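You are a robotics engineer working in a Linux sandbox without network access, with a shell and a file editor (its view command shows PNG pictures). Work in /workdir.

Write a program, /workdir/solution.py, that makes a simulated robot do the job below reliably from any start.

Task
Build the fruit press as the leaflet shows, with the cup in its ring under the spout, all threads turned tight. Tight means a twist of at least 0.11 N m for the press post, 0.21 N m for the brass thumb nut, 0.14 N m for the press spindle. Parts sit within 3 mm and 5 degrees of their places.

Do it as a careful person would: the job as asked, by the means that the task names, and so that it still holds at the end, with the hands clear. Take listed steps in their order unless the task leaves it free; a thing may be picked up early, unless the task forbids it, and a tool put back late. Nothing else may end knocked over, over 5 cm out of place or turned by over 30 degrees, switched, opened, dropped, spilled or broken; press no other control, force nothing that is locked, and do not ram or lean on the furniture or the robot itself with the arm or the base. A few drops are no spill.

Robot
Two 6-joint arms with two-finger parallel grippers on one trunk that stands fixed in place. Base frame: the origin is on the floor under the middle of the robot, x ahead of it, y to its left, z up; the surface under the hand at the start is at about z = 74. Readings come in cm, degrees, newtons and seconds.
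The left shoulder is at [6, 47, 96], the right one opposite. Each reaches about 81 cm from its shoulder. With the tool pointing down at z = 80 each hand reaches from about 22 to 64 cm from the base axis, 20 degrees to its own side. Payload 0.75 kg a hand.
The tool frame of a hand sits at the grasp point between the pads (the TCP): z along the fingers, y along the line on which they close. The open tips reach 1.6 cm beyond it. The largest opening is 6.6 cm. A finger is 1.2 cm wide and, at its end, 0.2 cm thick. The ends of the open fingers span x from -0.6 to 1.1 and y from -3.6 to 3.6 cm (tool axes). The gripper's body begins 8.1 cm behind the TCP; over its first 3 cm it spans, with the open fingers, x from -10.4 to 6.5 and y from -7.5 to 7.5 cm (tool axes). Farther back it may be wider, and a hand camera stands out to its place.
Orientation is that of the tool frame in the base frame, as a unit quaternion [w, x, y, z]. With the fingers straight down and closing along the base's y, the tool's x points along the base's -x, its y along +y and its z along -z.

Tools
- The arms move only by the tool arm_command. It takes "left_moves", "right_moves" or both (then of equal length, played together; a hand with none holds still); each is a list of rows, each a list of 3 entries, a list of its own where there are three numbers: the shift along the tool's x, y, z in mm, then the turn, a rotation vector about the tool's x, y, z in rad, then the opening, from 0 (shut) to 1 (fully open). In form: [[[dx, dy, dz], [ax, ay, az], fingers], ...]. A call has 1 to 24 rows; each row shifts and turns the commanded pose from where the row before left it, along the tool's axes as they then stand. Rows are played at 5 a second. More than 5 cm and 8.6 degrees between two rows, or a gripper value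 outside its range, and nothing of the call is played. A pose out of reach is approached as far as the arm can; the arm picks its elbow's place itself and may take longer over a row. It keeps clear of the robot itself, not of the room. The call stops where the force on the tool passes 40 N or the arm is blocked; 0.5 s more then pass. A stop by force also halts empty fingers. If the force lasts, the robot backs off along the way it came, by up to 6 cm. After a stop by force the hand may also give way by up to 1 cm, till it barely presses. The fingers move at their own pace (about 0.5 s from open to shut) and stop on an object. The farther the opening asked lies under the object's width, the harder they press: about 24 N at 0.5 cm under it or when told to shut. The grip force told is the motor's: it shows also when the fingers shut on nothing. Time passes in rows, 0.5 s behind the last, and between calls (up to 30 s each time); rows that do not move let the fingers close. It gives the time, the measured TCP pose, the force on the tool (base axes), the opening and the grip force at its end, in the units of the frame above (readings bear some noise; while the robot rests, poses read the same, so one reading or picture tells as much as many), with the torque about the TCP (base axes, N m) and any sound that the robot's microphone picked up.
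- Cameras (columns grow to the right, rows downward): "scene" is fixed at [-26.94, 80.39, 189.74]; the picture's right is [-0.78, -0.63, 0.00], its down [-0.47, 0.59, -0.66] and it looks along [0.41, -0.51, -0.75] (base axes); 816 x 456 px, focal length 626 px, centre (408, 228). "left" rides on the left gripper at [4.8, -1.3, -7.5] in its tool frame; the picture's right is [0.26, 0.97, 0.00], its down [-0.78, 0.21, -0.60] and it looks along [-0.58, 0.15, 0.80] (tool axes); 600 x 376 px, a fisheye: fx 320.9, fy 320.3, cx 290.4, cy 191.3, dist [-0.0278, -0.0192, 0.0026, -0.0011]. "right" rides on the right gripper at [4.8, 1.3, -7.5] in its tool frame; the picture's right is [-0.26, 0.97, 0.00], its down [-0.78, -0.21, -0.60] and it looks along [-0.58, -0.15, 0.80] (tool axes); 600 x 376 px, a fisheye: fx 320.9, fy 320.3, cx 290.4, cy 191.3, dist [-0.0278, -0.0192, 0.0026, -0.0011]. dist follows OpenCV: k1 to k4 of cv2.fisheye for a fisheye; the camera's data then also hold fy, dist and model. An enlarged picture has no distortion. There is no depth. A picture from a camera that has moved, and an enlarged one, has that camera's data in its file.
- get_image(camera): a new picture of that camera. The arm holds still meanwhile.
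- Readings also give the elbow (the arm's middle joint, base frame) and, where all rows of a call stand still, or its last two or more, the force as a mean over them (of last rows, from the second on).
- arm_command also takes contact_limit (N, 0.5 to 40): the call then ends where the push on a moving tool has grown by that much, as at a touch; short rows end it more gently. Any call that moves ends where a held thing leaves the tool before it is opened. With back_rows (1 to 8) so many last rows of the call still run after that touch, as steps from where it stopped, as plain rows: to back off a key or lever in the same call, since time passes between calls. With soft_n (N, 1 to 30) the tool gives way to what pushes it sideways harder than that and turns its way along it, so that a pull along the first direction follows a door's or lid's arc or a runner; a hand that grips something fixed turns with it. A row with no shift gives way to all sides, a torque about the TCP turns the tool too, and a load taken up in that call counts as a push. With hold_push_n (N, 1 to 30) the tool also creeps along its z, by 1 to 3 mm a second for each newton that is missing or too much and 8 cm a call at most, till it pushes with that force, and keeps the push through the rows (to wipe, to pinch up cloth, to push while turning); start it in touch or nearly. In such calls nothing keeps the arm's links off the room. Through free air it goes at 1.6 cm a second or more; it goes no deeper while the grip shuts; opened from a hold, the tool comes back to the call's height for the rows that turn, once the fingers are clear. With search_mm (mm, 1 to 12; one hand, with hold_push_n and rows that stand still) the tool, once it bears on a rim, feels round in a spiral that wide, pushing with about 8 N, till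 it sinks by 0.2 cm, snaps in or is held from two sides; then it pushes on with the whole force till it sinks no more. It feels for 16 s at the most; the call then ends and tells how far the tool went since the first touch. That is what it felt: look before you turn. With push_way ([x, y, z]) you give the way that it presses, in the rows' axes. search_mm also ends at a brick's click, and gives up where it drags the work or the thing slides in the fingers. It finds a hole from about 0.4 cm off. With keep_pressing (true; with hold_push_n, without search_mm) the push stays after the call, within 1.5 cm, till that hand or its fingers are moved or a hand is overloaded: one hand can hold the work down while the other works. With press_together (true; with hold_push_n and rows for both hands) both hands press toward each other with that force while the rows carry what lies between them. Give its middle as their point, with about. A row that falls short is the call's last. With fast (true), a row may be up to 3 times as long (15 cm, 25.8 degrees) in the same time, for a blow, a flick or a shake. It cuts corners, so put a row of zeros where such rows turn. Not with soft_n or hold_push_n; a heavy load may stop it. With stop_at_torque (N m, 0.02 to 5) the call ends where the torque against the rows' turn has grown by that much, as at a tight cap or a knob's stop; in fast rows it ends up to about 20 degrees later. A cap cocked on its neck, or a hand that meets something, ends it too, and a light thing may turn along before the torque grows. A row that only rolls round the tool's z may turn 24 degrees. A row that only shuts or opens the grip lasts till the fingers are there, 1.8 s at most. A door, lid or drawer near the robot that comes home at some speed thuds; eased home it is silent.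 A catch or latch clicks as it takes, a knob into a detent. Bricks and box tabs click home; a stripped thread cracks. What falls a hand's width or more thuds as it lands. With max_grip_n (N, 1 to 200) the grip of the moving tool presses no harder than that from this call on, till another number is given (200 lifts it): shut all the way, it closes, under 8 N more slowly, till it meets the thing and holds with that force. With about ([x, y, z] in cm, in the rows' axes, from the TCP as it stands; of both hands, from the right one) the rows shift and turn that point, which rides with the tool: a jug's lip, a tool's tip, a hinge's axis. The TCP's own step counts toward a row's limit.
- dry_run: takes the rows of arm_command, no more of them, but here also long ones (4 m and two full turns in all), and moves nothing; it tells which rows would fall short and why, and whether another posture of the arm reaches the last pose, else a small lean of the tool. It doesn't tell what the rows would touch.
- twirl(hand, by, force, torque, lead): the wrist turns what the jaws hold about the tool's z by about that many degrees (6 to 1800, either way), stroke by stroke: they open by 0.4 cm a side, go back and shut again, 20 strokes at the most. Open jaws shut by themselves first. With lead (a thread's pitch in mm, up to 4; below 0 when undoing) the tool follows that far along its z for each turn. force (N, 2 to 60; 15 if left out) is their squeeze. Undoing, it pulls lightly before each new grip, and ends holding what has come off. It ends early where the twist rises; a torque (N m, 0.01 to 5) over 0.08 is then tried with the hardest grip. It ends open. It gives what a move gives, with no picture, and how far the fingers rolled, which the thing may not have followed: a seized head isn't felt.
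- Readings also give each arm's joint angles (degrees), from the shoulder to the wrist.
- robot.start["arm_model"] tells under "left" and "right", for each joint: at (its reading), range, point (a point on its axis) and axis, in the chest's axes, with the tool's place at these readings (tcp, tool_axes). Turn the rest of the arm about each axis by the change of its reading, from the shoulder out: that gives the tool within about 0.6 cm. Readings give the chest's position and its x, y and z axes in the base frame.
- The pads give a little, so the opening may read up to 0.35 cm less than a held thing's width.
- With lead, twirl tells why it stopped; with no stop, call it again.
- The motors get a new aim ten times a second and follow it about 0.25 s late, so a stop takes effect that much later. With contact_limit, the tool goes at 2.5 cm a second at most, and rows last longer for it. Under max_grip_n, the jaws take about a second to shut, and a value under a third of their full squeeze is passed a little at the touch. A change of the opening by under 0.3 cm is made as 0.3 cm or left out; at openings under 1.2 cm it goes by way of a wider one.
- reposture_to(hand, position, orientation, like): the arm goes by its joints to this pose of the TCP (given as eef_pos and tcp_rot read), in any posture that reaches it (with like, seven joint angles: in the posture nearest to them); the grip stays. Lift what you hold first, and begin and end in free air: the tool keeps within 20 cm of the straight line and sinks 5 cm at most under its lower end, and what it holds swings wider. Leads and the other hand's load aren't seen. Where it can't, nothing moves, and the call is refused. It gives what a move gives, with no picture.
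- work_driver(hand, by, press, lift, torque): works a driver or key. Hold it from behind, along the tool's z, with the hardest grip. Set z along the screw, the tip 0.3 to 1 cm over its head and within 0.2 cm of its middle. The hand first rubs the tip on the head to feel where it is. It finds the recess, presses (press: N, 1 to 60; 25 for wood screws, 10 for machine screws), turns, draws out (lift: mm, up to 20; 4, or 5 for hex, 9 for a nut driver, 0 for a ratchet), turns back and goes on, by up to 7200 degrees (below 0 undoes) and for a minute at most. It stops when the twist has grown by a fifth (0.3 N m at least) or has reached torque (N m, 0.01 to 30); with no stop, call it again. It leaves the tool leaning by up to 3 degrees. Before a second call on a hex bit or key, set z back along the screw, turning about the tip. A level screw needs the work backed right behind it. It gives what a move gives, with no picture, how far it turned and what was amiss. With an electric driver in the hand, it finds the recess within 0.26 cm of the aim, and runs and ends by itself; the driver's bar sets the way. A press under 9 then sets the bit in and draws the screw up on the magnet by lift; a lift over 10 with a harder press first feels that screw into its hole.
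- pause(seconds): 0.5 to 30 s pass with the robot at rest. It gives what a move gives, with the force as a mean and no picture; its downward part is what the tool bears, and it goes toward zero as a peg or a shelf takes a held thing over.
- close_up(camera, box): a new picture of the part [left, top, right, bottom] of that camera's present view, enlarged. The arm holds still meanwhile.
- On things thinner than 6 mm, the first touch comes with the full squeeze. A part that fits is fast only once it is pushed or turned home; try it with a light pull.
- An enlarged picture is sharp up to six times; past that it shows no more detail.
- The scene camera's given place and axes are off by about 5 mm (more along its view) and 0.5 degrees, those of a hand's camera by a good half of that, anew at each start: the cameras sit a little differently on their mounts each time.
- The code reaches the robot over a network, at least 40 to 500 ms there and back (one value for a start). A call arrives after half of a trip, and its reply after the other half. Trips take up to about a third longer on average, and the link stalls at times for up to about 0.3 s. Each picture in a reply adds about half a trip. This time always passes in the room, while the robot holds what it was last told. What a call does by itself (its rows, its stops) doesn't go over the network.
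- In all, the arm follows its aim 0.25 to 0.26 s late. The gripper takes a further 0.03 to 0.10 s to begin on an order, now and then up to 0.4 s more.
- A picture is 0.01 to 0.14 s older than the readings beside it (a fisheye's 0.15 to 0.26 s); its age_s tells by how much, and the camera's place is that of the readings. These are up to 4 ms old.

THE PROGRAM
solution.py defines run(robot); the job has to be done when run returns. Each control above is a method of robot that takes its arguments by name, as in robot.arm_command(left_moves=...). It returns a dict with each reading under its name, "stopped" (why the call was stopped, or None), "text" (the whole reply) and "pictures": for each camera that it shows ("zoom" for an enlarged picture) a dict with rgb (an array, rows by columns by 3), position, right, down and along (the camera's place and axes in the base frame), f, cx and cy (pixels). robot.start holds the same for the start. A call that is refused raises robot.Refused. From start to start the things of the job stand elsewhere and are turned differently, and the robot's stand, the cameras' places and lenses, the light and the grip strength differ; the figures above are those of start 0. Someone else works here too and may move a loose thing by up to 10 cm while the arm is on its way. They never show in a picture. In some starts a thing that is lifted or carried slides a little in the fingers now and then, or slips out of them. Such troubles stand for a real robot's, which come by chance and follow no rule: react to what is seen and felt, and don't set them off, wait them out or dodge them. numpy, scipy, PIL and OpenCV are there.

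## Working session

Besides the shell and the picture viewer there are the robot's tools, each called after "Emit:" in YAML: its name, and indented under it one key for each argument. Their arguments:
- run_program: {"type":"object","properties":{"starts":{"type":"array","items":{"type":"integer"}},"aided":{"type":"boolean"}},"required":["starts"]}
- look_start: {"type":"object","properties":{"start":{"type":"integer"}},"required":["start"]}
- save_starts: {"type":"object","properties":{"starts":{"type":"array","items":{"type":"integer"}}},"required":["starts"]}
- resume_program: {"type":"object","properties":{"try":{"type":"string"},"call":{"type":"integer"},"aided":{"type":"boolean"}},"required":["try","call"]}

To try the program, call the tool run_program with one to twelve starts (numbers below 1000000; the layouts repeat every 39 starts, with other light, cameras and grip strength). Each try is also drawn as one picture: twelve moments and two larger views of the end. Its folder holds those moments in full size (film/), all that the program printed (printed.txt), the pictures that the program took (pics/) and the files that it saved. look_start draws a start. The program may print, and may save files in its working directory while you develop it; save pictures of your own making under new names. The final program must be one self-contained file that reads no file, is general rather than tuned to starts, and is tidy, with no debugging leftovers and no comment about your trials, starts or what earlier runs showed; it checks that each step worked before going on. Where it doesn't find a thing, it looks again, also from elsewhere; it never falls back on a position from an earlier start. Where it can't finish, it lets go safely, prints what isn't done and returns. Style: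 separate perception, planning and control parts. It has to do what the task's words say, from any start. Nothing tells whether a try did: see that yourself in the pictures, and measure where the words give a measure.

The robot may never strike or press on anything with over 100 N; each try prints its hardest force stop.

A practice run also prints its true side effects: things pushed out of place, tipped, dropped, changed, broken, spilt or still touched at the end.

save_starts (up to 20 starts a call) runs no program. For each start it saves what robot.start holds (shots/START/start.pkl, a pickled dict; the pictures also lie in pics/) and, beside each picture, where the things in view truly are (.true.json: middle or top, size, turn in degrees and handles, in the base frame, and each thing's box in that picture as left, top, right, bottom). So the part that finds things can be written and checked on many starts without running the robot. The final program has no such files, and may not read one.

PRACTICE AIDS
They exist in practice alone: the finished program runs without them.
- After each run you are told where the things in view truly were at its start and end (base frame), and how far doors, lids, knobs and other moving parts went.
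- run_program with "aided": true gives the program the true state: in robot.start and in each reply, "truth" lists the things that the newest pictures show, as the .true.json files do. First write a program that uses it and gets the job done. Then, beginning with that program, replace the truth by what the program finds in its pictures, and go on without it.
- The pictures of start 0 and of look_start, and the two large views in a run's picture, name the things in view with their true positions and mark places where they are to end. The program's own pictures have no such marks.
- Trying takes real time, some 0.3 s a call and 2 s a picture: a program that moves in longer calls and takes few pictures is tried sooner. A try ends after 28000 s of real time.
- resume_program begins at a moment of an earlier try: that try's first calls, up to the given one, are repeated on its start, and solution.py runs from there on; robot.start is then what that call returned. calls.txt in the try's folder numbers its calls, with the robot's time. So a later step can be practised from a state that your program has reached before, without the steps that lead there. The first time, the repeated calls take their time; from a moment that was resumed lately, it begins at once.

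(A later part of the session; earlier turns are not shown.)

```bash
cd /workdir; cat src/d_vision.py
```

```text
# ======================================================================================================================
# Perception: from pictures to poses
# ======================================================================================================================

Fit = namedtuple("Fit", "pose information support seen")


class Picture:
    """A pinhole picture, the pose of its camera, and what is known to stand in the way."""

    def __init__(self, data):
        self.rgb = data["rgb"]
        self.stated = pose(data["position"], squared_up(np.stack([data["right"], data["down"], data["along"]], 1)))
        self.camera = self.stated
        self.focal, self.centre = data["f"], np.array([data["cx"], data["cy"]]) - 0.5
        self.size = np.array(self.rgb.shape[1::-1])
        self.covered = np.zeros(self.rgb.shape[:2], np.uint8)
        self.hiders = []
        self.light = cv2.GaussianBlur((self.rgb / np.float32(128)) ** np.float32(2.2), (0, 0), 0.8)

    def pixels(self, points):
        """Where points that are given in the camera's frame lie in the picture."""
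        return points[..., :2] / points[..., 2:].clip(0.3) * self.focal + self.centre

    def cover(self, corners, margin):
        """Marks the hull of some points, given in the camera's frame, as hiding what lies behind it."""
        hull = cv2.convexHull(self.pixels(corners).clip(-2e4, 2e4).astype(np.int32))
        cv2.fillConvexPoly(self.covered, hull, 1)
        cv2.polylines(self.covered, [hull], True, 1, 2 * max(1, round(margin)))

    def shows(self, frame, points, solids=()):
        """Which points of a part with this pose and these solids can be seen."""
        local = moved(inv(self.camera) @ frame, points)
        pixels = self.pixels(local)
        shown = (local[:, 2] > 1) & (pixels > 4).all(1) & (pixels < self.size - 5).all(1)
        shown[shown] = self.covered[pixels[shown, 1].astype(int), pixels[shown, 0].astype(int)] == 0
        obstacles = placed(frame, solids) + self.hiders
        if obstacles and shown.any():
            shown[shown] = ~Solids(obstacles).hide(self.camera[:3, 3], moved(frame, points[shown]))
        return shown

    def colours(self):
        """How well each pixel passes for each colour that the parts have, from 0 to 255."""
        rgb = cv2.GaussianBlur(self.rgb, (0, 0), 1.0).astype(np.float32) + 4
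        ratios = np.log(rgb[..., :2] / rgb[..., 1:])
        grey = (np.abs(ratios).max(2) < 0.2) & (rgb[..., 1] > 70) & (self.covered == 0)
        bench = np.median(rgb[grey], 0) if grey.sum() > 500 else np.full(3, 130.0)
        red, green, blue = np.moveaxis(np.log(rgb / bench), 2, 0)

        def above(value, low, high):
            return ((value - low) / (high - low)).clip(0, 1).astype(np.float32)

        warm, reddish = above(red - blue, 0.2, 0.4), above(red - 3 * green + 2 * blue, -0.2, 0.1)
        bright = above(np.maximum(red, green), -0.65, -0.4)
        shares = {"red": warm * reddish, "wood": warm * (1 - reddish), "plain": 1 - warm, "light": bright,
                  "metal": (1 - warm) * above(cv2.dilate(green, np.ones((3, 3))), -0.45, -0.05),
                  "dark": (1 - warm) * (1 - bright), "paper": above(red - blue, 0.04, 0.1) * above(blue, -0.6, -0.4)}
        return {name: (255 * share).astype(np.uint8) for name, share in shares.items()}

    def profiles(self, pixels, normals, signs, steps):
        """Along the normal of each pixel: how steeply the light changes, and the contrast where that peaks."""
        profile = 0
        for aside in (-1.5, 0, 1.5):
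            at = (pixels + aside * normals[:, ::-1] * [1, -1])[:, None] + normals[:, None] * steps[:, None]
            profile = profile + cv2.remap(self.light, at.astype(np.float32), None, cv2.INTER_LINEAR,
                                          borderMode=cv2.BORDER_REPLICATE) / 3
        slope = np.gradient(profile, steps[1] - steps[0], axis=1)
        strength = np.where(signs[:, None] * slope[..., 0] < 0, 0, norm(slope, axis=2))
        peak = np.zeros(strength.shape, bool)
        peak[:, 1:-1] = (strength[:, 1:-1] >= strength[:, 2:]) & (strength[:, 1:-1] >= strength[:, :-2])
        return strength, peak * strength / np.sqrt(profile.mean(2) + 0.02) * 64

    def edges_across(self, pixels, normals, signs, reach):
        """For each pixel the offset along its normal to the likeliest edge within reach, and that edge's contrast."""
        steps = np.arange(-reach - 0.5, reach + 0.51, 0.5)
        strength, contrast = self.profiles(pixels, normals, signs, steps)
        best = (np.sqrt(contrast) * np.exp(-0.8 * (steps / reach) ** 2)).argmax(1).clip(1, len(steps) - 2)
        before, at, after = (strength[np.arange(len(pixels)), best + k] for k in (-1, 0, 1))
        offsets = steps[best] + (0.25 * (before - after) / np.minimum(before - 2 * at + after, -1e-6)).clip(-0.5, 0.5)
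        return offsets, contrast[np.arange(len(pixels)), best]


def sureness(contrast):
    return ((contrast - 2) / 6).clip(0, 1)


def projected(pictures, shape, frame):
    """The visible edges of a posed shape: for each picture their pixels, normals and signs, and for all of them
    how they move along their normals with a twist of the shape."""
    outlines, rates = [], [np.zeros((0, 6))]
    for picture in pictures:
        view = inv(picture.camera) @ frame
        points, ways, signs = shape.outline(inv(view)[:3, 3])
        shown = picture.shows(frame, points, shape.solids)
        if shown.any():
            points, local = points[shown], moved(view, points[shown])
            pixels = picture.pixels(local)
            along = picture.pixels(local + 0.01 * ways[shown] @ view[:3, :3].T) - pixels
            normals = along[:, ::-1] * [1, -1] / (norm(along, axis=1, keepdims=True) + 1e-12)
            pull = np.c_[normals, -(normals * local[:, :2]).sum(1) / local[:, 2]] * picture.focal / local[:, 2:] @ view[:3, :3]
            outlines.append((picture, pixels, normals, signs[shown]))
            rates.append(np.c_[pull, np.cross(points, pull)])
    return outlines, np.vstack(rates)


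def likely_twists(pictures, shape, guess, doubt, count):
    """Draws twists of a guessed pose from their covariance and breeds those that put most edges on the pictures'."""
    outlines, rates = projected(pictures, shape, guess)
    if len(rates) < 8:
        return [np.zeros(6)]
    scatter = math.sqrt(np.einsum("ni,ij,nj->n", rates, doubt, rates).mean())
    reach, random = int(min(150, 4 * scatter + 6)), np.random.default_rng(0)
    merit = np.vstack([np.sqrt(sureness(picture.profiles(*outline, np.arange(-reach, reach + 1.0))[1]))
                       for picture, *outline in outlines]).astype(np.float32)
    chosen = random.permutation(len(rates))[:220]
    rates, merit = rates[chosen], merit[chosen]
    prior, metric = inv(doubt), rates.T @ rates / len(rates)
    twists = np.vstack([np.zeros(6), 1.3 * random.multivariate_normal(np.zeros(6), doubt, 3000)])
    for blur in np.geomspace(max(2.0, scatter / 3.5), 1.5, 4):
        soft = np.max([np.roll(merit, k, 1) * (1 - (k / (1.8 * blur)) ** 2) for k in range(-int(1.8 * blur), int(1.8 * blur) + 1)], 0)
        soft -= 0.7 * soft.mean(1, keepdims=True)
        columns = (twists @ rates.T + reach + 0.5).astype(int).clip(0, 2 * reach)
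        scores = soft[np.arange(len(rates)), columns].mean(1) - np.einsum("ni,ij,nj->n", twists, prior, twists) / 250
        best = twists[np.argsort(-scores)[:60]]
        steps = random.multivariate_normal(np.zeros(6), inv(4 * prior + 10 * metric / blur ** 2), (24, len(best)))
        twists = np.vstack([best, *(best + steps)])
    distinct = [best[0]]
    for twist in best:
        if len(distinct) < count and all((twist - other) @ metric @ (twist - other) > 6 for other in distinct):
            distinct.append(twist)
    return distinct


def refine(pictures, shape, guess, prior, frame):
    """Moves a shape from a pose that is nearly right till its edges lie on the pictures'."""
    for reach in (6, 4.5, 3.5, 2.5, 2):
        outlines, rates = projected(pictures, shape, frame)
        if not outlines:
            return Fit(frame, np.zeros((6, 6)), 0.0, 0)
        offsets, contrast = np.hstack([picture.edges_across(*outline, reach) for picture, *outline in outlines])
        twist, known = np.zeros(6), to_twist(inv(guess) @ frame)
        for width in (0.7, 0.45, 0.3):
            trust = sureness(contrast) / (1 + ((offsets - rates @ twist) / (width * reach)) ** 2) ** 2 / (0.45 * reach) ** 2
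            information = rates.T @ (rates * trust[:, None])
            twist = np.linalg.solve(information + prior, rates.T @ (trust * offsets) - prior @ known)
        frame = frame @ from_twist(twist)
    agreeing = np.sqrt(sureness(contrast)) * np.exp(-0.5 * ((offsets - rates @ twist) / 0.8) ** 2)
    return Fit(frame, information, agreeing.mean(), len(offsets))


def fit_shape(pictures, shape, guess, doubt):
    """The pose in which a shape agrees best with some pictures, given a guess and the covariance of its twist."""
    prior = inv(doubt)

    def merit(fit):
        twist = to_twist(inv(guess) @ fit.pose)
        return fit.support - twist @ prior @ twist / 250

    fits = []
    for twist in likely_twists(pictures, shape, guess, doubt, 3):
        if not fits or max(fit.support for fit in fits) < 0.8:
            fits.append(refine(pictures, shape, guess, prior, guess @ from_twist(twist)))
    return max(fits, key=merit)


def colour_support(picture, shape, frame):
    """The share of a posed shape's visible spots that have their colour, for the colour that does worst."""
    points, shares = np.array([point for _, point in shape.spots]), {}
    pixels = picture.pixels(moved(inv(picture.camera) @ frame, points)).round().astype(int)
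    for (colour, _), (x, y), shown in zip(shape.spots, pixels, picture.shows(frame, points)):
        if shown:
            shares.setdefault(colour, []).append(picture.colours[colour][y, x] / 255)
    return min(map(np.mean, shares.values()), default=0.0)


def likely_places(picture, shape, area, yaws=None, level=TABLE, cell=0.3, count=4):
    """Poses at which an upright shape may stand in the area (middle, half sizes), judged by key edges and colours.

    The picture is laid flat at each height that matters, so that moving the shape only shifts its pattern."""
    keys = shape.keys[np.linspace(0, len(shape.keys) - 1, min(len(shape.keys), 110)).astype(int)]
    spots = np.array([point for _, point in shape.spots])
    border = int(norm(np.vstack([keys[:, :2], spots[:, :2]]), axis=1).max() / cell) + 2
    middle, half = np.asarray(area[0][:2]), (np.ones(2) * area[1] / cell).astype(int)
    x, y = np.meshgrid(*(middle[i] + cell * np.arange(-half[i] - border, half[i] + border + 1) for i in (0, 1)))
    soft = cv2.GaussianBlur(picture.rgb, (0, 0), max(0.5, 0.45 * cell * picture.focal / norm(picture.camera[:3, 3] - [*middle, level])))
    layers = {}

    def layer(z):
        if z not in layers:
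            at = picture.pixels(moved(inv(picture.camera), np.stack([x, y, 0 * x + level + z], -1))).astype(np.float32)
            hidden = cv2.dilate(cv2.remap(picture.covered, at, None, cv2.INTER_NEAREST, borderValue=1), np.ones((3, 3)))
            flat = cv2.remap(soft, at, None, cv2.INTER_LINEAR).astype(np.float32)
            slopes = cv2.Sobel(flat, -1, 1, 0) / 8, cv2.Sobel(flat, -1, 0, 1) / 8
            across = [np.abs(slopes[1] * math.cos(a) - slopes[0] * math.sin(a)).max(2) for a in np.arange(8) * np.pi / 8]
            maps = {k: cv2.GaussianBlur((across[k] - across[k - 4]) / (across[k] + across[k - 4] + 4), (0, 0), 0.6)
                    for k in range(8)}
            maps.update({name: cv2.remap(picture.colours[name], at, None, cv2.INTER_LINEAR) / np.float32(255) - 0.7
                         for name in {name for name, _ in shape.spots}})
            layers[z] = {name: np.where(hidden, np.float32(0), values) for name, values in maps.items()}
        return layers[z]

    yaws = (np.arange(0, shape.period, 4.0) if shape.period else [0.0]) if yaws is None else yaws
    scores = np.zeros((len(yaws), 2 * half[1] + 1, 2 * half[0] + 1), np.float32)
    for score, yaw in zip(scores, yaws):
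        ways = np.round((np.degrees(np.arctan2(keys[:, 4], keys[:, 3])) + yaw) / 22.5).astype(int) % 8
        for points, names in ((keys[:, :3], ways), (spots, [name for name, _ in shape.spots])):
            total = np.zeros_like(score)
            for (u, v), z, name in zip(np.round(moved(turn("z", yaw), points)[:, :2] / cell).astype(int) + border,
                                       np.round(points[:, 2] * 2) / 2, names):
                total += layer(z)[name][v:v + score.shape[0], u:u + score.shape[1]]
            score += total / len(points)
    best, turned, places = scores.max(0), scores.argmax(0), []
    for _ in range(count):
        v, u = np.unravel_index(best.argmax(), best.shape)
        if best[v, u] > 0:
            places.append((best[v, u], standing(*(middle + cell * ([u, v] - half)), level, yaws[turned[v, u]])))
        cv2.circle(best, (int(u), int(v)), int(1.5 / cell), -1.0, -1)
    return places


def fisheye_slopes(lens, pixels):
    """The directions, as slopes against the camera's axis, in which pixels of a hand's camera look."""
    plain = (pixels - [lens["cx"], lens["cy"]]) / [lens["f"], lens["fy"]]
    bent = angle = norm(plain, axis=-1, keepdims=True) + 1e-9
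    for _ in range(6):
        angle = bent / np.polyval([*lens["dist"][::-1], 1], angle ** 2)
    return plain / bent * np.tan(angle)


class Zoom:
    """Chooses the box of a hand's camera whose enlargement, the square round its corners, holds a given field."""

    def __init__(self, lens):
        height, width = lens["rgb"].shape[:2]
        columns = [span for span in itertools.combinations(range(0, width + 1, 20), 2) if span[1] - span[0] >= 80]
        rows = [span for span in itertools.combinations(range(0, height + 1, 25), 2) if span[1] - span[0] >= 50]
        self.boxes = np.array([(left, top, right, bottom) for left, right in columns for top, bottom in rows])
        slopes = fisheye_slopes(lens, self.boxes[:, [[0, 1], [2, 1], [0, 3], [2, 3]]])
        self.middles, self.halves = (slopes.min(1) + slopes.max(1)) / 2, np.ptp(slopes, axis=1).max(1) / 2

    def box_for(self, points, margin):
        slopes = (points[:, :2] / points[:, 2:].clip(0.3)).clip(-2, 2)
        needed = np.maximum(self.middles - slopes.min(0), slopes.max(0) - self.middles).max(1) + margin
        return self.boxes[(self.halves + 8 * (needed - self.halves).clip(0)).argmin()].tolist()


Sighting = namedtuple("Sighting", "hand joints press whitening")


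class Calibration:
    """Where the press stands, and by how much both arms are off their drawing.

    All of it is solved together from the poses in which the hands' cameras have seen the press."""

    DOUBT = np.r_[12, 12, 0.03, 2, np.tile([1.2, 0.6, 0.6, 3.5, 2, 3.5, 0.3, 0.3, 0.6, 0.005, 0.005, 0.005,
                                            0.25, 0.3, 0.2, 0.005, 0.005, 0.002], 2)]
    OWN = {"left": slice(4, 22), "right": slice(22, 40)}
    SLACK = spread(0.05, 0.1)

    def __init__(self, mounts):
        self.chains, self.sightings = {hand: Chain(hand, mount) for hand, mount in mounts.items()}, []
        self.expected = np.r_[48, 5, TABLE, np.zeros(37)]
        self.values, self.covariance = self.expected.copy(), np.diag(self.DOUBT ** 2)

    @property
    def press(self):
        return standing(*self.values[:4])

    def expect(self, place, within):
        self.values[:2] = self.expected[:2] = place
        self.covariance[[0, 1], [0, 1]] = within ** 2

    def _misses(self, hand, joints, seen):
        """How far off the press is expected from where a camera sees it, and how that changes with each value."""
        chain, own = Chain(hand, self.chains[hand].stated_mount), self.OWN[hand]

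        def miss(values):
            return to_twist(inv(chain.adjust(values[own]).camera(joints) @ seen) @ standing(*values[:4]))

        at, steps = miss(self.values), np.diag(1e-4 * self.DOUBT)
        rates = np.zeros(at.shape + self.values.shape)
        for k in np.r_[0:4, own]:
            rates[..., k] = (miss(self.values + steps[k]) - at) / steps[k, k]
        return at, rates

    def doubt(self, hand, joints):
        """The covariance of the press's pose, as a hand's camera will see it at these joint readings."""
        seen = inv(self.chains[hand].camera(joints)) @ self.press
        rates, carry = self._misses(hand, joints, seen)[1], adjoint(inv(seen))
        return rates @ self.covariance @ rates.T + carry @ self.SLACK @ carry.T

    def add(self, hand, joints, seen, information):
        """Takes in a sighting, in place of those from much the same posture."""
        carry = adjoint(inv(seen))
        noise = inv(information / 4 + inv(spread(10, 30))) + carry @ self.SLACK @ carry.T
        self.sightings = [s for s in self.sightings if s.hand != hand or np.abs(s.joints - joints).max() > 3]
        self.sightings.append(Sighting(hand, joints, seen, np.linalg.cholesky(inv(noise)).T))
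        groups = [(hand, *(np.array([s[k] for s in self.sightings if s.hand == hand]) for k in (1, 2, 3)))
                  for hand in sorted({s.hand for s in self.sightings})]
        for softness in (np.inf, 8.0, 4.0):
            misses = [(whitening, *self._misses(hand, joints, seen)) for hand, joints, seen, whitening in groups]
            at = np.vstack([np.einsum("nij,nj->ni", whitening, miss) for whitening, miss, _ in misses])
            rates = np.vstack([whitening @ rates for whitening, _, rates in misses])
            trust = 1 / (1 + (at ** 2).sum(1) / softness ** 2)
            self.covariance = inv(np.einsum("n,nij,nik->jk", trust, rates, rates) + np.diag(self.DOUBT ** -2.0))
            self.values = self.values - self.covariance @ (np.einsum("n,nij,ni->j", trust, rates, at)
                                                           + (self.values - self.expected) / self.DOUBT ** 2)
        for hand, chain in self.chains.items():
            chain.adjust(self.values[self.OWN[hand]])
```

```bash
cd /workdir; cat src/e_scene.py
```

```text
# ======================================================================================================================
# Perception: what is where
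# ======================================================================================================================

class Part:
    """A thing of the job: its pose on the bench or in the press, or else its pose in the tool that holds it."""

    def __init__(self, name, shape):
        self.name, self.shape = name, shape
        self.pose = self.in_tool = self.rack = self.seat = self.grip_width = None

    @property
    def solids(self):
        return [] if self.pose is None else placed(self.pose, self.shape.solids)


class World:
    """All that is known about the bench."""

    def __init__(self, calibration):
        self.calibration = calibration
        self.base = Part("base", BASE)
        self.stave_rack, self.post_rack = Part("stave rack", STAVE_RACK), Part("post rack", POST_RACK)
        self.staves = self._racked("stave", STAVE, self.stave_rack, STAVE_SEATS)
        self.posts = self._racked("post", POST, self.post_rack, POST_SEATS)
        self.nuts = self._racked("nut", NUT, self.post_rack, NUT_SEATS)
        self.hoop, self.ram, self.yoke = Part("hoop", HOOP), Part("ram", RAM), Part("yoke", YOKE)
        self.spindle, self.cup, self.leaflet = Part("spindle", SPINDLE), Part("cup", CUP), Part("leaflet", LEAFLET)
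        self.loose = [self.stave_rack, self.post_rack, self.hoop, self.ram, self.yoke, self.cup, self.leaflet, self.spindle]
        self.parts = [self.base, *self.loose, *self.staves, *self.posts, *self.nuts]
        self.unknown = [block((0, 200), both(200), (0, TABLE + 17))]

    @staticmethod
    def _racked(name, shape, rack, seats):
        parts = [Part(f"{name} {k + 1}", shape) for k in range(len(seats))]
        for part, seat in zip(parts, seats):
            part.rack, part.seat = rack, seat
        return parts

    @property
    def press(self):
        return self.calibration.press

    def contents(self, rack):
        return [part for part in self.parts if part.rack is rack]

    def shape_of(self, part):
        """A part's shape with whatever stands in it."""
        return part.shape.joined([(inner.shape, inner.seat) for inner in self.contents(part)])

    def put(self, part, frame):
        part.pose = frame
        for inner in self.contents(part):
            inner.pose = None if frame is None else frame @ inner.seat

    def build_in(self, part, seat):
        part.rack, part.seat, part.pose = self.base, seat, self.press @ seat

    def part_solids(self, without=()):
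        self.put(self.base, self.press)
        return [solid for part in self.parts if part not in without for solid in part.solids]

    def obstacles(self, without=()):
        """Everything that an arm has to keep off, with all the room that parts not yet found might fill."""
        x, y = self.press[:2, 3]
        solids = room_solids(self.press) + self.part_solids(without) + self.unknown
        if self.leaflet.pose is None:
            solids.append(block((x + 17, 200), (y - 60, y + 5), (0, TABLE + 27)))
        return solids


Finding = namedtuple("Finding", "pose support share")
NOTHING = Finding(np.eye(4), 0.0, 0.0)
UPRIGHT, LYING, FOUND = spread([0.6, 0.6, 0.12], [0.3, 0.3, 3]), spread([0.6, 0.6, 0.5], [10, 6, 4]), 0.42


def footprint(picture, bench):
    """The middle and half sizes of the piece of the bench (lowest and highest corner) that a picture shows."""
    cells = np.stack([*grid(*(np.arange(bench[0][i], bench[1][i] + 1, 2.0) for i in (0, 1))), ], 1)
    cells = cells[picture.shows(np.eye(4), np.c_[cells, np.full(len(cells), TABLE + 2)])]
    return ((cells.min(0) + cells.max(0)) / 2, np.ptp(cells, axis=0) / 2 + 3) if len(cells) > 20 else None


def finding_in(picture, shape, guess, doubt):
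    """How well a shape, fitted near a guess, agrees with the edges and colours of one picture."""
    fit = fit_shape([picture], shape, guess, doubt)
    share = fit.seen / len(shape.edges)
    return Finding(fit.pose, fit.support * min(1, 0.2 + colour_support(picture, shape, fit.pose)), share * (fit.seen >= 20))


def confirmed(pictures, shape, guess, doubt):
    """Fits a shape in each picture by itself, as the cameras' poses disagree a little, and blends what they find."""
    findings = [finding_in(picture, shape, guess, doubt) for picture in pictures]
    supports, shares = np.array([finding[1:] for finding in findings]).T
    weights = shares * supports ** 4 + 1e-9
    twist = weights @ to_twist(inv(guess) @ np.array([finding.pose for finding in findings])) / weights.sum()
    return Finding(guess @ from_twist(twist), shares ** 2 @ supports / ((shares ** 2).sum() + 0.02), shares.sum())


def find_shape(pictures, shape, bench, taken=(), levels=(TABLE,), doubt=UPRIGHT, yaws=None):
    """The pose on a piece of the bench, clear of some solids, at which a shape agrees best with some pictures."""
    leads, taken, balls = [], Solids(taken), balls_in(shape.solids)
    for picture in pictures:
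        area = footprint(picture, bench)
        for level in levels if area else ():
            leads += [(*lead, picture) for lead in likely_places(picture, shape, area, yaws, level, count=3)]
    leads = [lead for lead in leads if (bench[0] < lead[1][:2, 3]).all() and (lead[1][:2, 3] < bench[1]).all()
             and taken.clearance(moved(lead[1], balls[:, :3])[None], balls[:, 3], 1) > -1.3]
    findings = [finding_in(picture, shape, guess, doubt) for _, guess, picture in sorted(leads, key=lambda lead: -lead[0])[:10]]
    distinct = []
    for finding in sorted(findings, key=lambda finding: -finding.support * finding.share / (finding.share + 0.1)):
        if len(distinct) < 3 and all(norm(finding.pose[:3, 3] - other[:3, 3]) > 1.5 for other in distinct):
            distinct.append(finding.pose)
    return max((confirmed(pictures, shape, guess, doubt) for guess in distinct), key=lambda found: found.support, default=NOTHING)


class Eyes:
    """Takes pictures with the hands' cameras and keeps the calibration and the world up to date with them."""

    def __init__(self, robot, world, arms):
        self.robot, self.world, self.arms, self.calibration = robot, world, arms, world.calibration
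        self.zoom = Zoom(robot.start["pictures"]["left"])
        self.scene = self.press_in_scene = None

    def _aim(self, picture, without=()):
        """Gives a picture its camera's true pose and all that may hide something from it, but for some parts."""
        without = [inner for part in without for inner in (part, *self.world.contents(part))]
        if picture.anchored is None:
            picture.camera = self.arms[picture.hand].chain.camera(picture.joints)
        else:
            picture.camera = self.world.press @ picture.anchored
        picture.hiders = picture.robot_solids + room_solids(self.world.press)[1:2] + self.world.part_solids(without)
        picture.hiders += [solid for part, solids in picture.loads if part not in without for solid in solids]
        return picture

    def photograph(self, hand, points, margin=0.04, without=()):
        """An enlarged picture that holds some points."""
        arm, mount = self.arms[hand], self.arms[hand].chain.mount
        box = self.zoom.box_for(moved(inv(arm.tool @ mount), points), margin)
        picture = Picture(self.robot.close_up(camera=hand, box=box)["pictures"]["zoom"])
        picture.hand, picture.joints, picture.anchored = hand, arm.joints, None
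        for sign in (1, -1):
            picture.cover(moved(inv(mount), finger_corners(arm.width, sign, (1.7, -4.4, -5.6))), 0.012 * picture.focal)
        picture.robot_solids = [solid for other in self.arms.values() if other is not arm
                                for solid in other.solids]
        picture.loads = [(other.load, other.load_solids) for other in self.arms.values() if other.load]
        return self._aim(picture, without)

    def _from_scene(self, data):
        """A picture of the scene camera, with the arms covered up."""
        picture = Picture(data)
        for solid in (solid for arm in self.arms.values() for solid in arm.solids):
            picture.cover(moved(inv(picture.camera), corners_of(solid)), 1)
        picture.hand, picture.robot_solids, picture.loads = "scene", [], []
        return picture

    def overview(self, reply):
        """Finds the press roughly in the picture of the scene camera. Tells whether that worked."""
        self.scene = self._from_scene(reply["pictures"]["scene"])
        found = find_shape([self.scene], BASE, np.array([(25, -25), (72, 35)]), doubt=spread([1, 1, 0.3], [0.4, 0.4, 3]),
                           yaws=np.arange(-20, 21, 4.0))
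        if found.support > 0.25:
            self.calibration.expect(found.pose[:2, 3], 2.0 if found.support > 0.55 else 4.0)
        return found.support > 0.55

    def align_scene(self):
        """Measures where the scene camera takes the press to be, once the press's true place is known."""
        self.press_in_scene = press = self.world.press
        fit = fit_shape([self.overlook(press[:3, 3], 18)], BASE, press, spread([1.5, 1.5, 0.7], [0.4, 0.4, 1]))
        note("scene", support=fit.support, err=to_twist(inv(press) @ fit.pose))
        if fit.support > 0.5:
            self.press_in_scene = fit.pose

    def overlook(self, place, within):
        """An enlarged piece of the scene camera's view that shows the bench round a place."""
        points = corners_of(block(both(within), both(within), (0, within), standing(*place[:2], TABLE)))
        pixels = self.scene.pixels(moved(inv(self.scene.stated), points)).clip(0, self.scene.size).astype(int)
        box = [*pixels.min(0).tolist(), *pixels.max(0).tolist()]
        picture = self._from_scene(self.robot.close_up(camera="scene", box=box)["pictures"]["zoom"])
        picture.anchored = inv(self.press_in_scene) @ picture.stated
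        return picture

    def sight_press(self, hand):
        """Looks at the press and calibrates with it. Tells whether it was seen."""
        calibration, arm = self.calibration, self.arms[hand]
        doubt = calibration.doubt(hand, arm.joints)
        off = math.sqrt(np.trace(doubt[:3, :3])) + 10 * math.sqrt(np.trace(doubt[3:, 3:]))
        corners = [corners_of(solid) for solid in BASE.solids if off > 0.3 or solid[0][2, 3] > 2]
        picture = self.photograph(hand, moved(calibration.press, np.vstack(corners)), 0.02 + min(0.3, off / 50), [self.world.base])
        fit = fit_shape([picture], BASE, calibration.press, 2 * doubt)
        if fit.support < 0.7 and off > 0.25:
            area, yaws = (calibration.press[:3, 3], min(30, 3 + 2 * off)), yaw_of(calibration.press) + np.arange(-9, 10, 3.0)
            leads = [lead for lift in (-3, -1.5, 0, 1.5, 3) for lead in likely_places(picture, BASE, area, yaws, TABLE + lift, 0.4, 2)]
            fits = [fit_shape([picture], BASE, guess, spread(1, 3)) for _, guess in sorted(leads, key=lambda lead: -lead[0])[:3]]
            fit = max([fit, *fits], key=lambda fit: fit.support * (fit.seen >= 60))
        note("press", hand, off=off, support=fit.support, seen=fit.seen, err=to_twist(inv(calibration.press) @ fit.pose) * [1, 1, 1, 57, 57, 57], show=(picture, BASE, fit.pose), quiet=off < 0.3 and fit.support > 0.7)
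        if fit.seen < 60 or fit.support < (0.7 if off > 0.25 else 0.55):
            return False
        calibration.add(hand, arm.joints, inv(picture.camera) @ fit.pose, fit.information)
        return True

    def at_press(self, hand, points):
        """A close picture of some points by the press, its camera anchored to the press as it shows there."""
        world, picture = self.world, self.photograph(hand, points, 0.15, [self.world.base])
        shape, doubt = world.shape_of(world.base), self.calibration.doubt(hand, picture.joints)
        fit = fit_shape([picture], shape, world.press, 3 * doubt)
        note("anchor", hand, support=fit.support, seen=fit.seen, err=to_twist(inv(world.press) @ fit.pose) * [1, 1, 1, 57, 57, 57], show=(picture, shape, fit.pose))
        if fit.seen >= 40 and fit.support > 0.45:
            seen = inv(picture.camera) @ fit.pose
            if fit.support > 0.6:
                self.calibration.add(hand, picture.joints, seen, fit.information)
            picture.anchored = inv(seen)
        return picture

    def measure(self, part, pictures, guess, doubts):
        """The pose of a part that is about where it is guessed to be, or None. A wider doubt has to pay off."""
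        pictures, fit = [self._aim(picture, [part]) for picture in pictures], None
        for doubt in doubts:
            if fit is None or fit.support < 0.75:
                wider = fit_shape(pictures, part.shape, guess, doubt)
                fit = wider if fit is None or (wider.support > fit.support + 0.05 and wider.seen > 0.7 * fit.seen) else fit
        for picture in pictures:
            note("measure", part.name, picture.hand, support=fit.support, seen=fit.seen, err=to_twist(inv(guess) @ fit.pose) * [1, 1, 1, 57, 57, 57], show=(picture, part.shape, fit.pose))
        return fit.pose if fit.seen >= 12 and fit.support > part.shape.least_support else None

    def measure_load(self, arm, pictures):
        """Measures how a hand holds its load. Tells whether the load was seen."""
        guess, pads = arm.load_pose, arm.tool @ shift(PAD_MIDDLE, 0, 1.0)
        seen = self.measure(arm.load, pictures, guess, [spread_about(guess, pads, [slide, 0.1, slide], [1.2, swing, 1.2])
                                                        for slide, swing in ((0.25, 3), (0.3, 7), (0.6, 14))])
        if seen is not None:
            arm.load.in_tool = inv(arm.tool) @ seen
        return seen is not None

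    def locate(self, hand, part):
        """Looks closely at a part, and at the rack that it stands in. Tells whether it is still about there."""
        world = self.world
        picture = self.photograph(hand, moved(part.pose, part.shape.corners), 0.25 if part.rack else 0.1)
        if part.rack:
            stages = [(part.rack, world.shape_of(part.rack), [0.6, 0.6, 0.12], [0.3, 0.3, 3]),
                      (part, part.shape, [0.1, 0.1, 0.05], [1.5, 1.5, 2])]
        elif lean_of(part.pose) < 20:
            stages = [(part, part.shape, [0.6, 0.6, 0.12], [1, 1, 3])]
        else:
            stages = [(part, part.shape, [0.4, 0.4, 0.08], [1, 1, 3])]
            dump_case("lying", [self._aim(picture, [part])], guess=part.pose, tool=self.arms[hand].tool, press=world.press)
        for seen, shape, shifts, degrees in stages:
            doubt = spread_about(seen.pose, pose(moved(seen.pose, seen.shape.middle)), shifts, degrees)
            fit = fit_shape([self._aim(picture, [seen])], shape, seen.pose, doubt)
            note("locate", seen.name, support=fit.support, seen=fit.seen, err=to_twist(inv(seen.pose) @ fit.pose) * [1, 1, 1, 57, 57, 57], show=(picture, shape, fit.pose))
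            if fit.seen < 12 or fit.support < part.shape.least_support - 0.05:
                return False
            world.put(seen, fit.pose)
        return True

    def scan(self, hand):
        """A wide picture of what lies beyond the fingers."""
        return self.photograph(hand, moved(self.arms[hand].chain.camera(self.arms[hand].joints), [(-0.65, -1.1, 1), (0.65, 0.2, 1)]), 0)

    def search(self, part, pictures, near=None):
        """Looks for a loose part in some pictures: all over the bench, or near a place. Tells whether it was found."""
        world, middle = self.world, self.world.press[:2, 3]
        bench = (middle - [25, 63], middle + [40, 63]) if near is None else (near[:2] - 14, near[:2] + 14)
        pictures, taken = [self._aim(picture, [part]) for picture in pictures], world.part_solids([part, *world.contents(part)])
        if part is world.spindle:
            findings = [self._racked_spindle(pictures)]
        else:
            yaws = np.arange(-40, 41, 2.0) if part is world.leaflet else None
            findings = [find_shape(pictures, world.shape_of(part), bench, taken, yaws=yaws)]
        for rest in part.shape.rests:
            laid = Shape(part.shape.spacing).joined([(part.shape.lying, rest)])
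            found = find_shape(pictures, laid, bench, taken, (TABLE, TABLE + BOARD_TOP), LYING)
            findings.append(found._replace(pose=found.pose @ rest))
        found = max(findings, key=lambda found: found.support)
        note("search", part.name, support=found.support, at=found.pose[:3, 3], yaw=yaw_of(found.pose), lean=lean_of(found.pose))
        if found.support > FOUND:
            world.put(part, found.pose)
        return found.support > FOUND

    def _racked_spindle(self, pictures):
        if self.world.post_rack.pose is None:
            return NOTHING
        upright, doubt = self.world.post_rack.pose @ SPINDLE_SEAT, spread([0.4, 0.4, 0.15], [1, 1, 10])
        picture = max(pictures, key=lambda picture: picture.shows(upright, SPINDLE.edges[:, :3]).sum())
        turned = [finding_in(picture, SPINDLE, upright @ turn("z", yaw), doubt) for yaw in range(0, 180, 20)]
        return confirmed(pictures, SPINDLE, max(turned, key=lambda found: found.support).pose, doubt)
```

```bash
cd /workdir; sed -n 20,75p src/c_parts.py; cat src/f_planning.py
```

```text
def balls_in(solids):
    """Balls that roughly fill some solids."""
    balls = []
    for middle, half, bore in solids:
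        if bore > 0 or (bore == 0 and half[0] > 1.5 * half[2]):
            radius = max(0.45, min(half[2], (half[0] - bore) / 2))
            rim = half[0] - min(radius, (half[0] - bore) / 2)
            spots = [(*at, z) for at in polygon(rim, 14) * np.cos(np.pi / 14) for z in {*both(max(0, half[2] - radius))}]
        else:
            radius = half.min()
            spots = itertools.product(*(np.linspace(*both(h - radius), math.ceil(min(12, h / radius - 0.1))) for h in half))
        balls += [(*moved(middle, spot), radius) for spot in spots]
    return np.array(balls).reshape(-1, 4)


Grip = namedtuple("Grip", "tool width cost")
ALL_TILTS, TOP_TILTS = np.arange(-130, 131, 10), np.r_[-60:0:10, 0:66:5]


class Shape:
    """What a part is like: points on its edges, round sides, spots of colour, the solids that fill it and its grips.

    An edge's sign tells that it is brighter on its left (1) or right (-1); a key edge is level and easy to see."""

    def __init__(self, spacing, period=360, weight=0.0, least_support=0.45):
        self.spacing, self.period, self.weight, self.least_support = spacing, period, weight, least_support
        self.edges, self.rounds, self.spots, self.solids, self.grips = np.zeros((0, 8)), [], [], [], []
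        self.symmetries, self.leans = turn("z", np.arange(0, 360, period or 10)), []
        self.lying, self.rests = self, []

    def _add(self, points, ways, sign, key, frame):
        rows = np.c_[moved(frame, points), ways @ frame[:3, :3].T, np.tile([sign, key], (len(points), 1))]
        self.edges = np.vstack([self.edges, rows])

    def line(self, start, end, sign=0, key=False, frame=np.eye(4)):
        way = np.subtract(end, start)
        count = max(3, round(norm(way) / self.spacing))
        shares = (np.arange(count)[:, None] + 1) / (count + 1)
        self._add(start + way * shares, np.tile(way / norm(way), (count, 1)), sign, key, frame)

    def loop(self, corners, z, sign=0, key=False, frame=np.eye(4)):
        for start, end in zip(corners, np.roll(corners, -1, 0)):
            self.line((*start, z), (*end, z), sign, key, frame)

    def circle(self, radius, z, sign=0, key=False, frame=np.eye(4), span=180):
        count = max(10, round(radius * np.radians(2 * span) / self.spacing))
        angles = np.radians(span) * ((2 * np.arange(count) + 1) / count - 1)
        cos, sin = np.cos(angles), np.sin(angles)
        self._add(np.c_[radius * cos, radius * sin, 0 * cos + z], np.c_[-sin, cos, 0 * cos], sign, key, frame)

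    def box(self, x, y, z, key=False, frame=np.eye(4)):
        self.solids.append(block(x, y, z, frame))
        self.loop(rectangle(x, y), z[0], frame=frame)
        self.loop(rectangle(x, y), z[1], key=key, frame=frame)
        for corner in rectangle(x, y):
# ======================================================================================================================
# Planning: free paths, viewpoints and grasps
# ======================================================================================================================

TAKING_GAP, SWEEP_GAP, RELEASE_GAP, LIFT, HANDOVER_COST = 0.55, 0.5, 0.3, 2.8, 3.0


class Stuck(Exception):
    """A step cannot be done the way it was tried."""


class Space:
    """The room that one arm has among some solids, with a given opening and perhaps a load (solids in the tool's frame)."""

    def __init__(self, chain, solids, opening=FULL_OPENING, load=()):
        self.chain, self.solids = chain, Solids(solids)
        self.groups = [finger_balls(opening), body_balls(chain.hand) + [0, 0, 0, 0.2]] + ([balls_in(load)] if load else [])

    def clearance(self, joints, enough=3.0):
        """How far the arm keeps from everything in each posture; far below zero where it cannot take the posture."""
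        result = np.full(len(joints), -9.0)
        able = joint_room(joints) > -3
        if able.any():
            elbow, wrist, tool = self.chain.frames(joints[able])
            links = np.concatenate([moved(frame, np.outer(np.linspace(*ends, 6), UP))
                                    for frame, ends in ((elbow, (-20, 0)), (wrist, (-25, -3)))], 1)
            sets = [(moved(tool, balls[:, :3]), balls[:, 3]) for balls in self.groups] + [(links, 3.5)]
            result[able] = np.min([self.solids.clearance(*balls, enough) for balls in sets], 0)
        return result

    def route(self, start, goal, margin=2.5):
        """A joint path that keeps the margin, or near its ends as much of it as the ends have; or None."""
        ends = np.array([start, goal])
        places, rooms = self.chain.tool(ends)[:, :3, 3], self.clearance(ends, margin)

        def free(path):
            away = norm(self.chain.tool(path)[:, None, :3, 3] - places, axis=2)
            needed = np.minimum((rooms - 0.15 * np.abs(rooms) - 0.1 + 0.15 * away).min(1), margin - 0.1)
            return self.clearance(path, margin) >= needed

        def leg(first, second):
            return np.linspace(first, second, 2 + int(np.abs((second - first) * [1, 1, 1, 0.4, 0.4, 0.25]).max() / 1.2))

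        if free(leg(start, goal)).all():
            return leg(start, goal)
        random = np.random.default_rng(0)
        lifted = [self.chain.joints_for(shift(z=rise) @ tool @ shift(z=-back))
                  for tool in self.chain.tool(ends) for rise, back in ((4, 0), (9, 0), (0, 5), (7, 5), (15, 8))]
        blends = [start + (goal - start) * share for share in (0, 0.3, 0.7, 1)]
        raised = [q + [0, -back, -up, 0, 0, 0] for q in blends for back, up in ((12, -5), (25, -8), (40, -15), (15, 15))]
        loose = start + (goal - start) * random.random((40, 1)) + random.normal([0, -25, 5, 0, 0, 0], 18, (40, 6))
        nodes = np.vstack([lifted, raised, loose])
        nodes = nodes[joint_room(nodes) > 0]
        nodes = np.vstack([ends, nodes[free(nodes)]])
        lengths = norm((nodes[:, None] - nodes) * [1, 1, 0.8, 0.3, 0.4, 0.3], axis=2) + 6
        checked = {}
        while len(checked) < 250:
            order = shortest_way(lengths)
            if not order:
                break
            for pair in zip(order, order[1:]):
                if pair not in checked:
                    checked[pair] = free(leg(*nodes[list(pair)])).all()
                if not checked[pair]:
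                    lengths[pair] = lengths[pair[::-1]] = np.inf
                    break
            else:
                return np.vstack([leg(nodes[i], nodes[j]) for i, j in zip(order, order[1:])])
        return None


def shortest_way(lengths):
    """The nodes on the shortest way from node 0 to node 1."""
    costs, before = lengths[0].copy(), np.zeros(len(lengths), int)
    for _ in range(5):
        through = costs[:, None] + lengths
        before = np.where(through.min(0) < costs, through.argmin(0), before)
        costs = np.minimum(costs, through.min(0))
    order = [1] if np.isfinite(costs[1]) else []
    while order and order[0] != 0:
        order.insert(0, int(before[order[0]]))
    return order


def viewpoints(space, target, distances, margin=3.0):
    """Postures in which the hand's camera has a point in clear view beyond the fingers, and their distances."""
    swing, tilt, roll, distance = grid(np.arange(-75, 76, 25), np.arange(0, 61, 12), np.arange(-150, 151, 30), distances)
    tools = pointing((0, 0, 0), space.chain.bearing_to(target) + swing, tilt, roll)
    sight = np.array([-0.1, 0.05 * space.chain.side, 1.0])
    tools[:, :3, 3] = target - np.einsum("nij,nj->ni", tools[:, :3, :3], space.chain.mount[:3, 3] + np.outer(distance, sight))
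    joints = space.chain.joints_for(tools)
    able = np.flatnonzero(joint_room(joints) > 3)
    able = able[space.clearance(joints[able], margin) >= margin]
    return joints[able], distance[able]


def side_view(space, present, points, hiders, other_eye, across, avoid=()):
    """A posture from which a hand's camera sees some points well: from another side than another eye does, as nearly
    as may be along a line across, and not from the places to avoid."""
    target, hiders = points.mean(0), Solids(hiders)
    postures = np.vstack([present, viewpoints(space, target, (24, 32), 5.0)[0]])
    cameras = space.chain.camera(postures)
    sights, other = cameras[:, :3, 3] - target, (other_eye - target) / norm(other_eye - target)
    ways = sights / norm(sights, axis=1, keepdims=True)
    merits = 40 * norm(np.cross(ways, other), axis=1).clip(None, 0.85) + 30 * np.abs(ways @ across).clip(None, 0.65)
    merits -= 0.7 * norm(sights, axis=1) + 0.08 * np.abs(postures - present).max(1)
    for place in avoid:
        merits -= 2 * (12 - norm(cameras[:, :3, 3] - place, axis=1)).clip(0)
    ahead = moved(inv(cameras[0]), target)
    in_view = ahead[2] > 15 and abs(ahead[0]) < 0.55 * ahead[2] and -0.95 < ahead[1] / ahead[2] < -0.1
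    merits[0] += 8 if in_view and space.clearance(present[None], 4.0)[0] >= 4 else -np.inf
    best = np.argsort(-merits)[:120]
    merits = merits[best] - [50 * hiders.hide(camera[:3, 3], points).mean() for camera in cameras[best]]
    note("side view", merit=merits.max(), stay=best[merits.argmax()] == 0, sight=sights[best[merits.argmax()]], across=abs(ways[best[merits.argmax()]] @ across))
    return postures[best[merits.argmax()]] if np.isfinite(merits.max()) else None


def way_up(chain, joints, height):
    """A joint path that takes the fingers straight up, swinging them out only as far as the arm's reach asks."""
    tool, path = chain.tool(joints), [joints]
    bearing, tilt = chain.bearing_to(tool[:3, 3]), 0
    for z in np.arange(tool[2, 3] + 1, height + 1):
        for tilt in np.arange(tilt, 90, 1.0):
            swung = turn("z", bearing) @ turn("y", -tilt) @ turn("z", -bearing) @ tool
            posture = chain.joints_for(pose((*tool[:2, 3], z), swung[:3, :3]))
            if posture[2] > 35 and posture[4] < 118:
                path.append(posture)
                break


def parking(hand):
    return DRAWN[hand].joints_for(pointing((30, 41 * SIDES[hand], 118), -14 * SIDES[hand], 10))




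def posture_cost(joints):
    """Grows as a joint nears an end of its range or the arm straightens; endless where no room is left to correct."""
    room = joint_room(joints)
    return np.where(room < 3, np.inf, ((13 - room).clip(0) / 6) ** 2 + ((48 - joints[..., 2]).clip(0) / 14) ** 2)


def opening_for(width, gap):
    return min(FULL_OPENING, width + 2 * gap)


def grip_costs(chain, solids, grips, frames, away, gap):
    """The cost of each grip on a part in each of some poses: the open hand comes and goes along its fingers, the
    part along a shift that leads away."""
    tools = frames @ np.array([grip.tool for grip in grips])[:, None]
    widths, costs = (np.array([grip[k] for grip in grips])[:, None] for k in (1, 2))
    postures = [chain.joints_for(tools @ shift(z=-back)) for back in (0, 2, 5)]
    ends = [postures[0], postures[2], chain.joints_for(pose(away) @ tools)]
    costs = costs + np.max([posture_cost(joints) for joints in ends], 0) + 1.2 * (1 + tools[..., 2, 2])
    costs[np.ptp(ends, axis=0).max(-1) > 60] = np.inf
    for width in np.unique(widths):
        space, clear = Space(chain, solids, opening_for(width, gap)), np.full(costs.shape, 0.6)
        for joints in postures:
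            chosen = np.isfinite(costs) & (widths == width) & (clear > 0.05)
            clear[chosen] = np.minimum(clear[chosen], space.clearance(joints[chosen], 0.6))
        costs += np.where(clear > 0.05, ((0.6 - clear) / 0.4) ** 2, np.inf)
    return costs


def other_hand(hand):
    return "left" if hand == "right" else "right"


def putting_costs(chain, solids, shape, grips, target):
    """The cost of each grip for each seat of a target and each way round that the part fits there."""
    return np.stack([cost + grip_costs(chain, solids, grips, seat @ shape.symmetries,
                                       target.hover + UP * max(0, target.mouth - seat[2, 3]), RELEASE_GAP)
                     for seat, cost in zip(target.seats, target.costs)], 1)


def in_world(target, press):
    return target._replace(seats=[press @ seat for seat in target.seats], mouth=target.mouth + press[2, 3])


def meeting(giver, taker, held, shape, costs, solids):
    """Where one hand, holding a part, can give it to the other, whose grips have some costs.

    Gives the cost of that, the giver's joints and the taker's grip, or None."""
    offers = []
    in_the_way = Solids(placed(held.tool, hand_solids(held.width, 2 * RELEASE_GAP))
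                        + placed(held.tool @ shift(z=-3), hand_solids(held.width + 2 * RELEASE_GAP)))
    for k in np.argsort(costs)[:min(60, np.isfinite(costs).sum())]:
        grip = shape.grips[k]
        balls, tools = np.vstack([finger_balls(opening_for(grip.width, TAKING_GAP)), body_balls(taker.hand)]), shape.symmetries @ grip.tool
        room = np.min([in_the_way.clearance(moved(tools @ shift(z=-back), balls[:, :3]), balls[:, 3], 1.5) for back in (0, 3)], 0)
        offers += [Grip(tool, grip.width, costs[k] + 1.5 - free) for tool, free in zip(tools, room) if free > 0.3]
    offers = sorted(offers, key=lambda grip: grip.cost)[:150]
    x, y, z, swing, tilt, roll = grid((29, 37), (-9, 0, 9), (106,), (-45, -20, 0, 20, 45), (5, 20, 35, 50, 65), (-75, -45, -20, 0, 20, 45, 75))
    tools = pointing(np.c_[x, y, z], swing - 60 * giver.side, tilt, roll)
    postures = giver.joints_for(tools)
    ease = posture_cost(postures) + posture_cost(giver.joints_for(tools @ shift(z=-5)))
    postures, frames, ease = postures[ease < 2], tools[ease < 2] @ inv(held.tool), ease[ease < 2]
    if not offers:
        return None
    takes = frames @ np.array([grip.tool for grip in offers])[:, None]
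    totals = np.array([grip.cost for grip in offers])[:, None] + ease + 3 * (1 - np.abs(frames[:, 2, 2]))
    totals += np.maximum(posture_cost(taker.joints_for(takes)), posture_cost(taker.joints_for(takes @ shift(z=-5))))
    for offer, place in zip(*np.unravel_index(np.argsort(totals, axis=None)[:min(40, np.isfinite(totals).sum())], totals.shape)):
        giving = Space(giver, solids, held.width, placed(inv(held.tool), shape.solids))
        taking = Space(taker, solids + giver.solids(postures[place], held.width)[:2])
        if min(giving.clearance(postures[place][None]), taking.clearance(taker.joints_for(takes[offer, place])[None])) > 2:
            return totals[offer, place], postures[place], offers[offer]
    return None


Pick = namedtuple("Pick", "cost hand part grip")


def plan_pick(world, parts, target):
    """The hand, the part out of some alike and the grip with which a target is best served."""
    shape, target, picks, takes, puts = parts[0].shape, in_world(target, world.press), [], {}, {}
    variants = np.concatenate([shape.symmetries @ lean for lean in [np.eye(4), *shape.leans]])
    frames = np.concatenate([part.pose @ variants for part in parts])
    chains = world.calibration.chains
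    for hand, chain in chains.items():
        takes[hand] = grip_costs(chain, world.obstacles(parts if len(parts) == 1 else ()), shape.grips, frames, LIFT * UP, TAKING_GAP)
        takes[hand] += np.tile(np.arange(len(variants)) >= len(shape.symmetries), len(parts))
        puts[hand] = putting_costs(chain, world.obstacles(parts), shape, shape.grips, target).min((1, 2))

    def pick(hand, k, cost):
        part, variant = divmod(takes[hand][k].argmin(), len(variants))
        return Pick(cost + takes[hand][k].min(), hand, parts[part], (variants[variant], shape.grips[k]))

    for hand in SIDES:
        k = (takes[hand].min(1) + puts[hand]).argmin()
        picks.append(pick(hand, k, puts[hand][k]))
    for hand in SIDES:
        ease = takes[hand].min(1)
        for k in np.argsort(ease + np.random.default_rng(0).random(len(ease)))[:8]:
            if ease[k] + HANDOVER_COST + puts[other_hand(hand)].min() < min(pick.cost for pick in picks):
                met = meeting(chains[hand], chains[other_hand(hand)], shape.grips[k], shape, puts[other_hand(hand)], world.obstacles(parts))
                picks += [pick(hand, k, HANDOVER_COST + met[0])] if met else []
    best = min(picks, key=lambda pick: pick.cost)
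    if not np.isfinite(best.cost):
        raise Stuck(f"no grip brings the {parts[0].name} to its place")
    return best



class Sweep(namedtuple("Sweep", "merit hand hold tilt bearings")):
    """How a hand turns a round part: its tilt, and the bearings that it passes in one stroke, clockwise."""

    def tools(self, frames, bearings):
        return frames @ pinching((0, 0, self.hold.height), bearings, self.tilt, self.hold.depth)


def nimble(joints):
    """Whether postures are far enough from the ends of the joints' ranges and from a straight elbow or wrist."""
    return (joint_room(joints) > 4) & (joints[..., 2] > 36) & (joints[..., 4] > 18)


def longest_run(able, joints):
    """The indices of the longest stretch of a round of postures that an arm can pass in one go."""
    runs = [[]]
    for k in np.tile(np.arange(len(able)), 2):
        if not able[k] or np.abs(joints[k] - joints[k - 1]).max() > 15:
            runs.append([])
        runs[-1] += [k] * int(able[k])
    return max(runs, key=len)


def plan_sweep(chain, solids, frames, hold):
    """The best way for an arm to turn a part that sinks from the first pose to the last."""
    space, bearings, sweeps = Space(chain, solids, opening_for(hold.width, SWEEP_GAP)), np.arange(180, -180, -5.0), []
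    for tilt in range(-70, 71, 5):
        sweep = Sweep(0, chain.hand, hold, tilt, bearings)
        postures = [chain.joints_for(sweep.tools(frame, bearings)) for frame in frames]
        able = nimble(np.array(postures)).all(0)
        for joints in postures:
            able[able] = space.clearance(joints[able], 0.3) >= 0.3
        run = longest_run(able, postures[0])
        if len(run) > 4:
            span = 5 * (len(run) - 1)
            sweeps.append(sweep._replace(merit=min(span, 200) - abs(tilt), bearings=bearings[run[0]] - np.arange(0, span + 1, 5)))
    return max(sweeps, default=None)


class Crank(namedtuple("Crank", "merit hand bearing tilt first")):
    """How shut fingers push the spindle's bar round: their bearing and tilt, and the azimuth at which a stroke begins."""

    RADIUS, DIP, SPAN, LEAD, HOP = 3.3, 1.0, 210, 57, shift(z=3.2)

    def tools(self, foot, angles):
        """The tool's poses at some angles of a stroke, for a spindle whose foot is at a given place."""
        places = moved(standing(*foot, self.first - np.asarray(angles)), (self.RADIUS, 0, BAR_HEIGHT))
        return pinching(places, self.bearing, self.tilt, self.DIP / math.cos(math.radians(self.tilt)))


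def plan_crank(chain, solids, top, home):
    """The best way for an arm to crank the spindle, whose foot sinks from one place to another."""
    bearing, angles, cranks = chain.bearing_to(top), np.arange(0, Crank.SPAN + 1, 10), []
    high, low = Space(chain, solids + placed(pose(top), SPINDLE.solids[:2]), 0), Space(chain, solids, 0)
    for tilt, early in itertools.product(range(0, 61, 5), (75, 90, 105)):
        crank = Crank(-tilt - early / 10, chain.hand, bearing, tilt, bearing + 180 + early)
        postures = chain.joints_for(np.array([crank.tools(top, angles), crank.tools(home, angles), Crank.HOP @ crank.tools(top, angles)]))
        if nimble(postures).all() and min(high.clearance(postures[0]).min(), low.clearance(postures[1]).min()) > 0.2:
            cranks.append(crank)
    return max(cranks, default=None)
```

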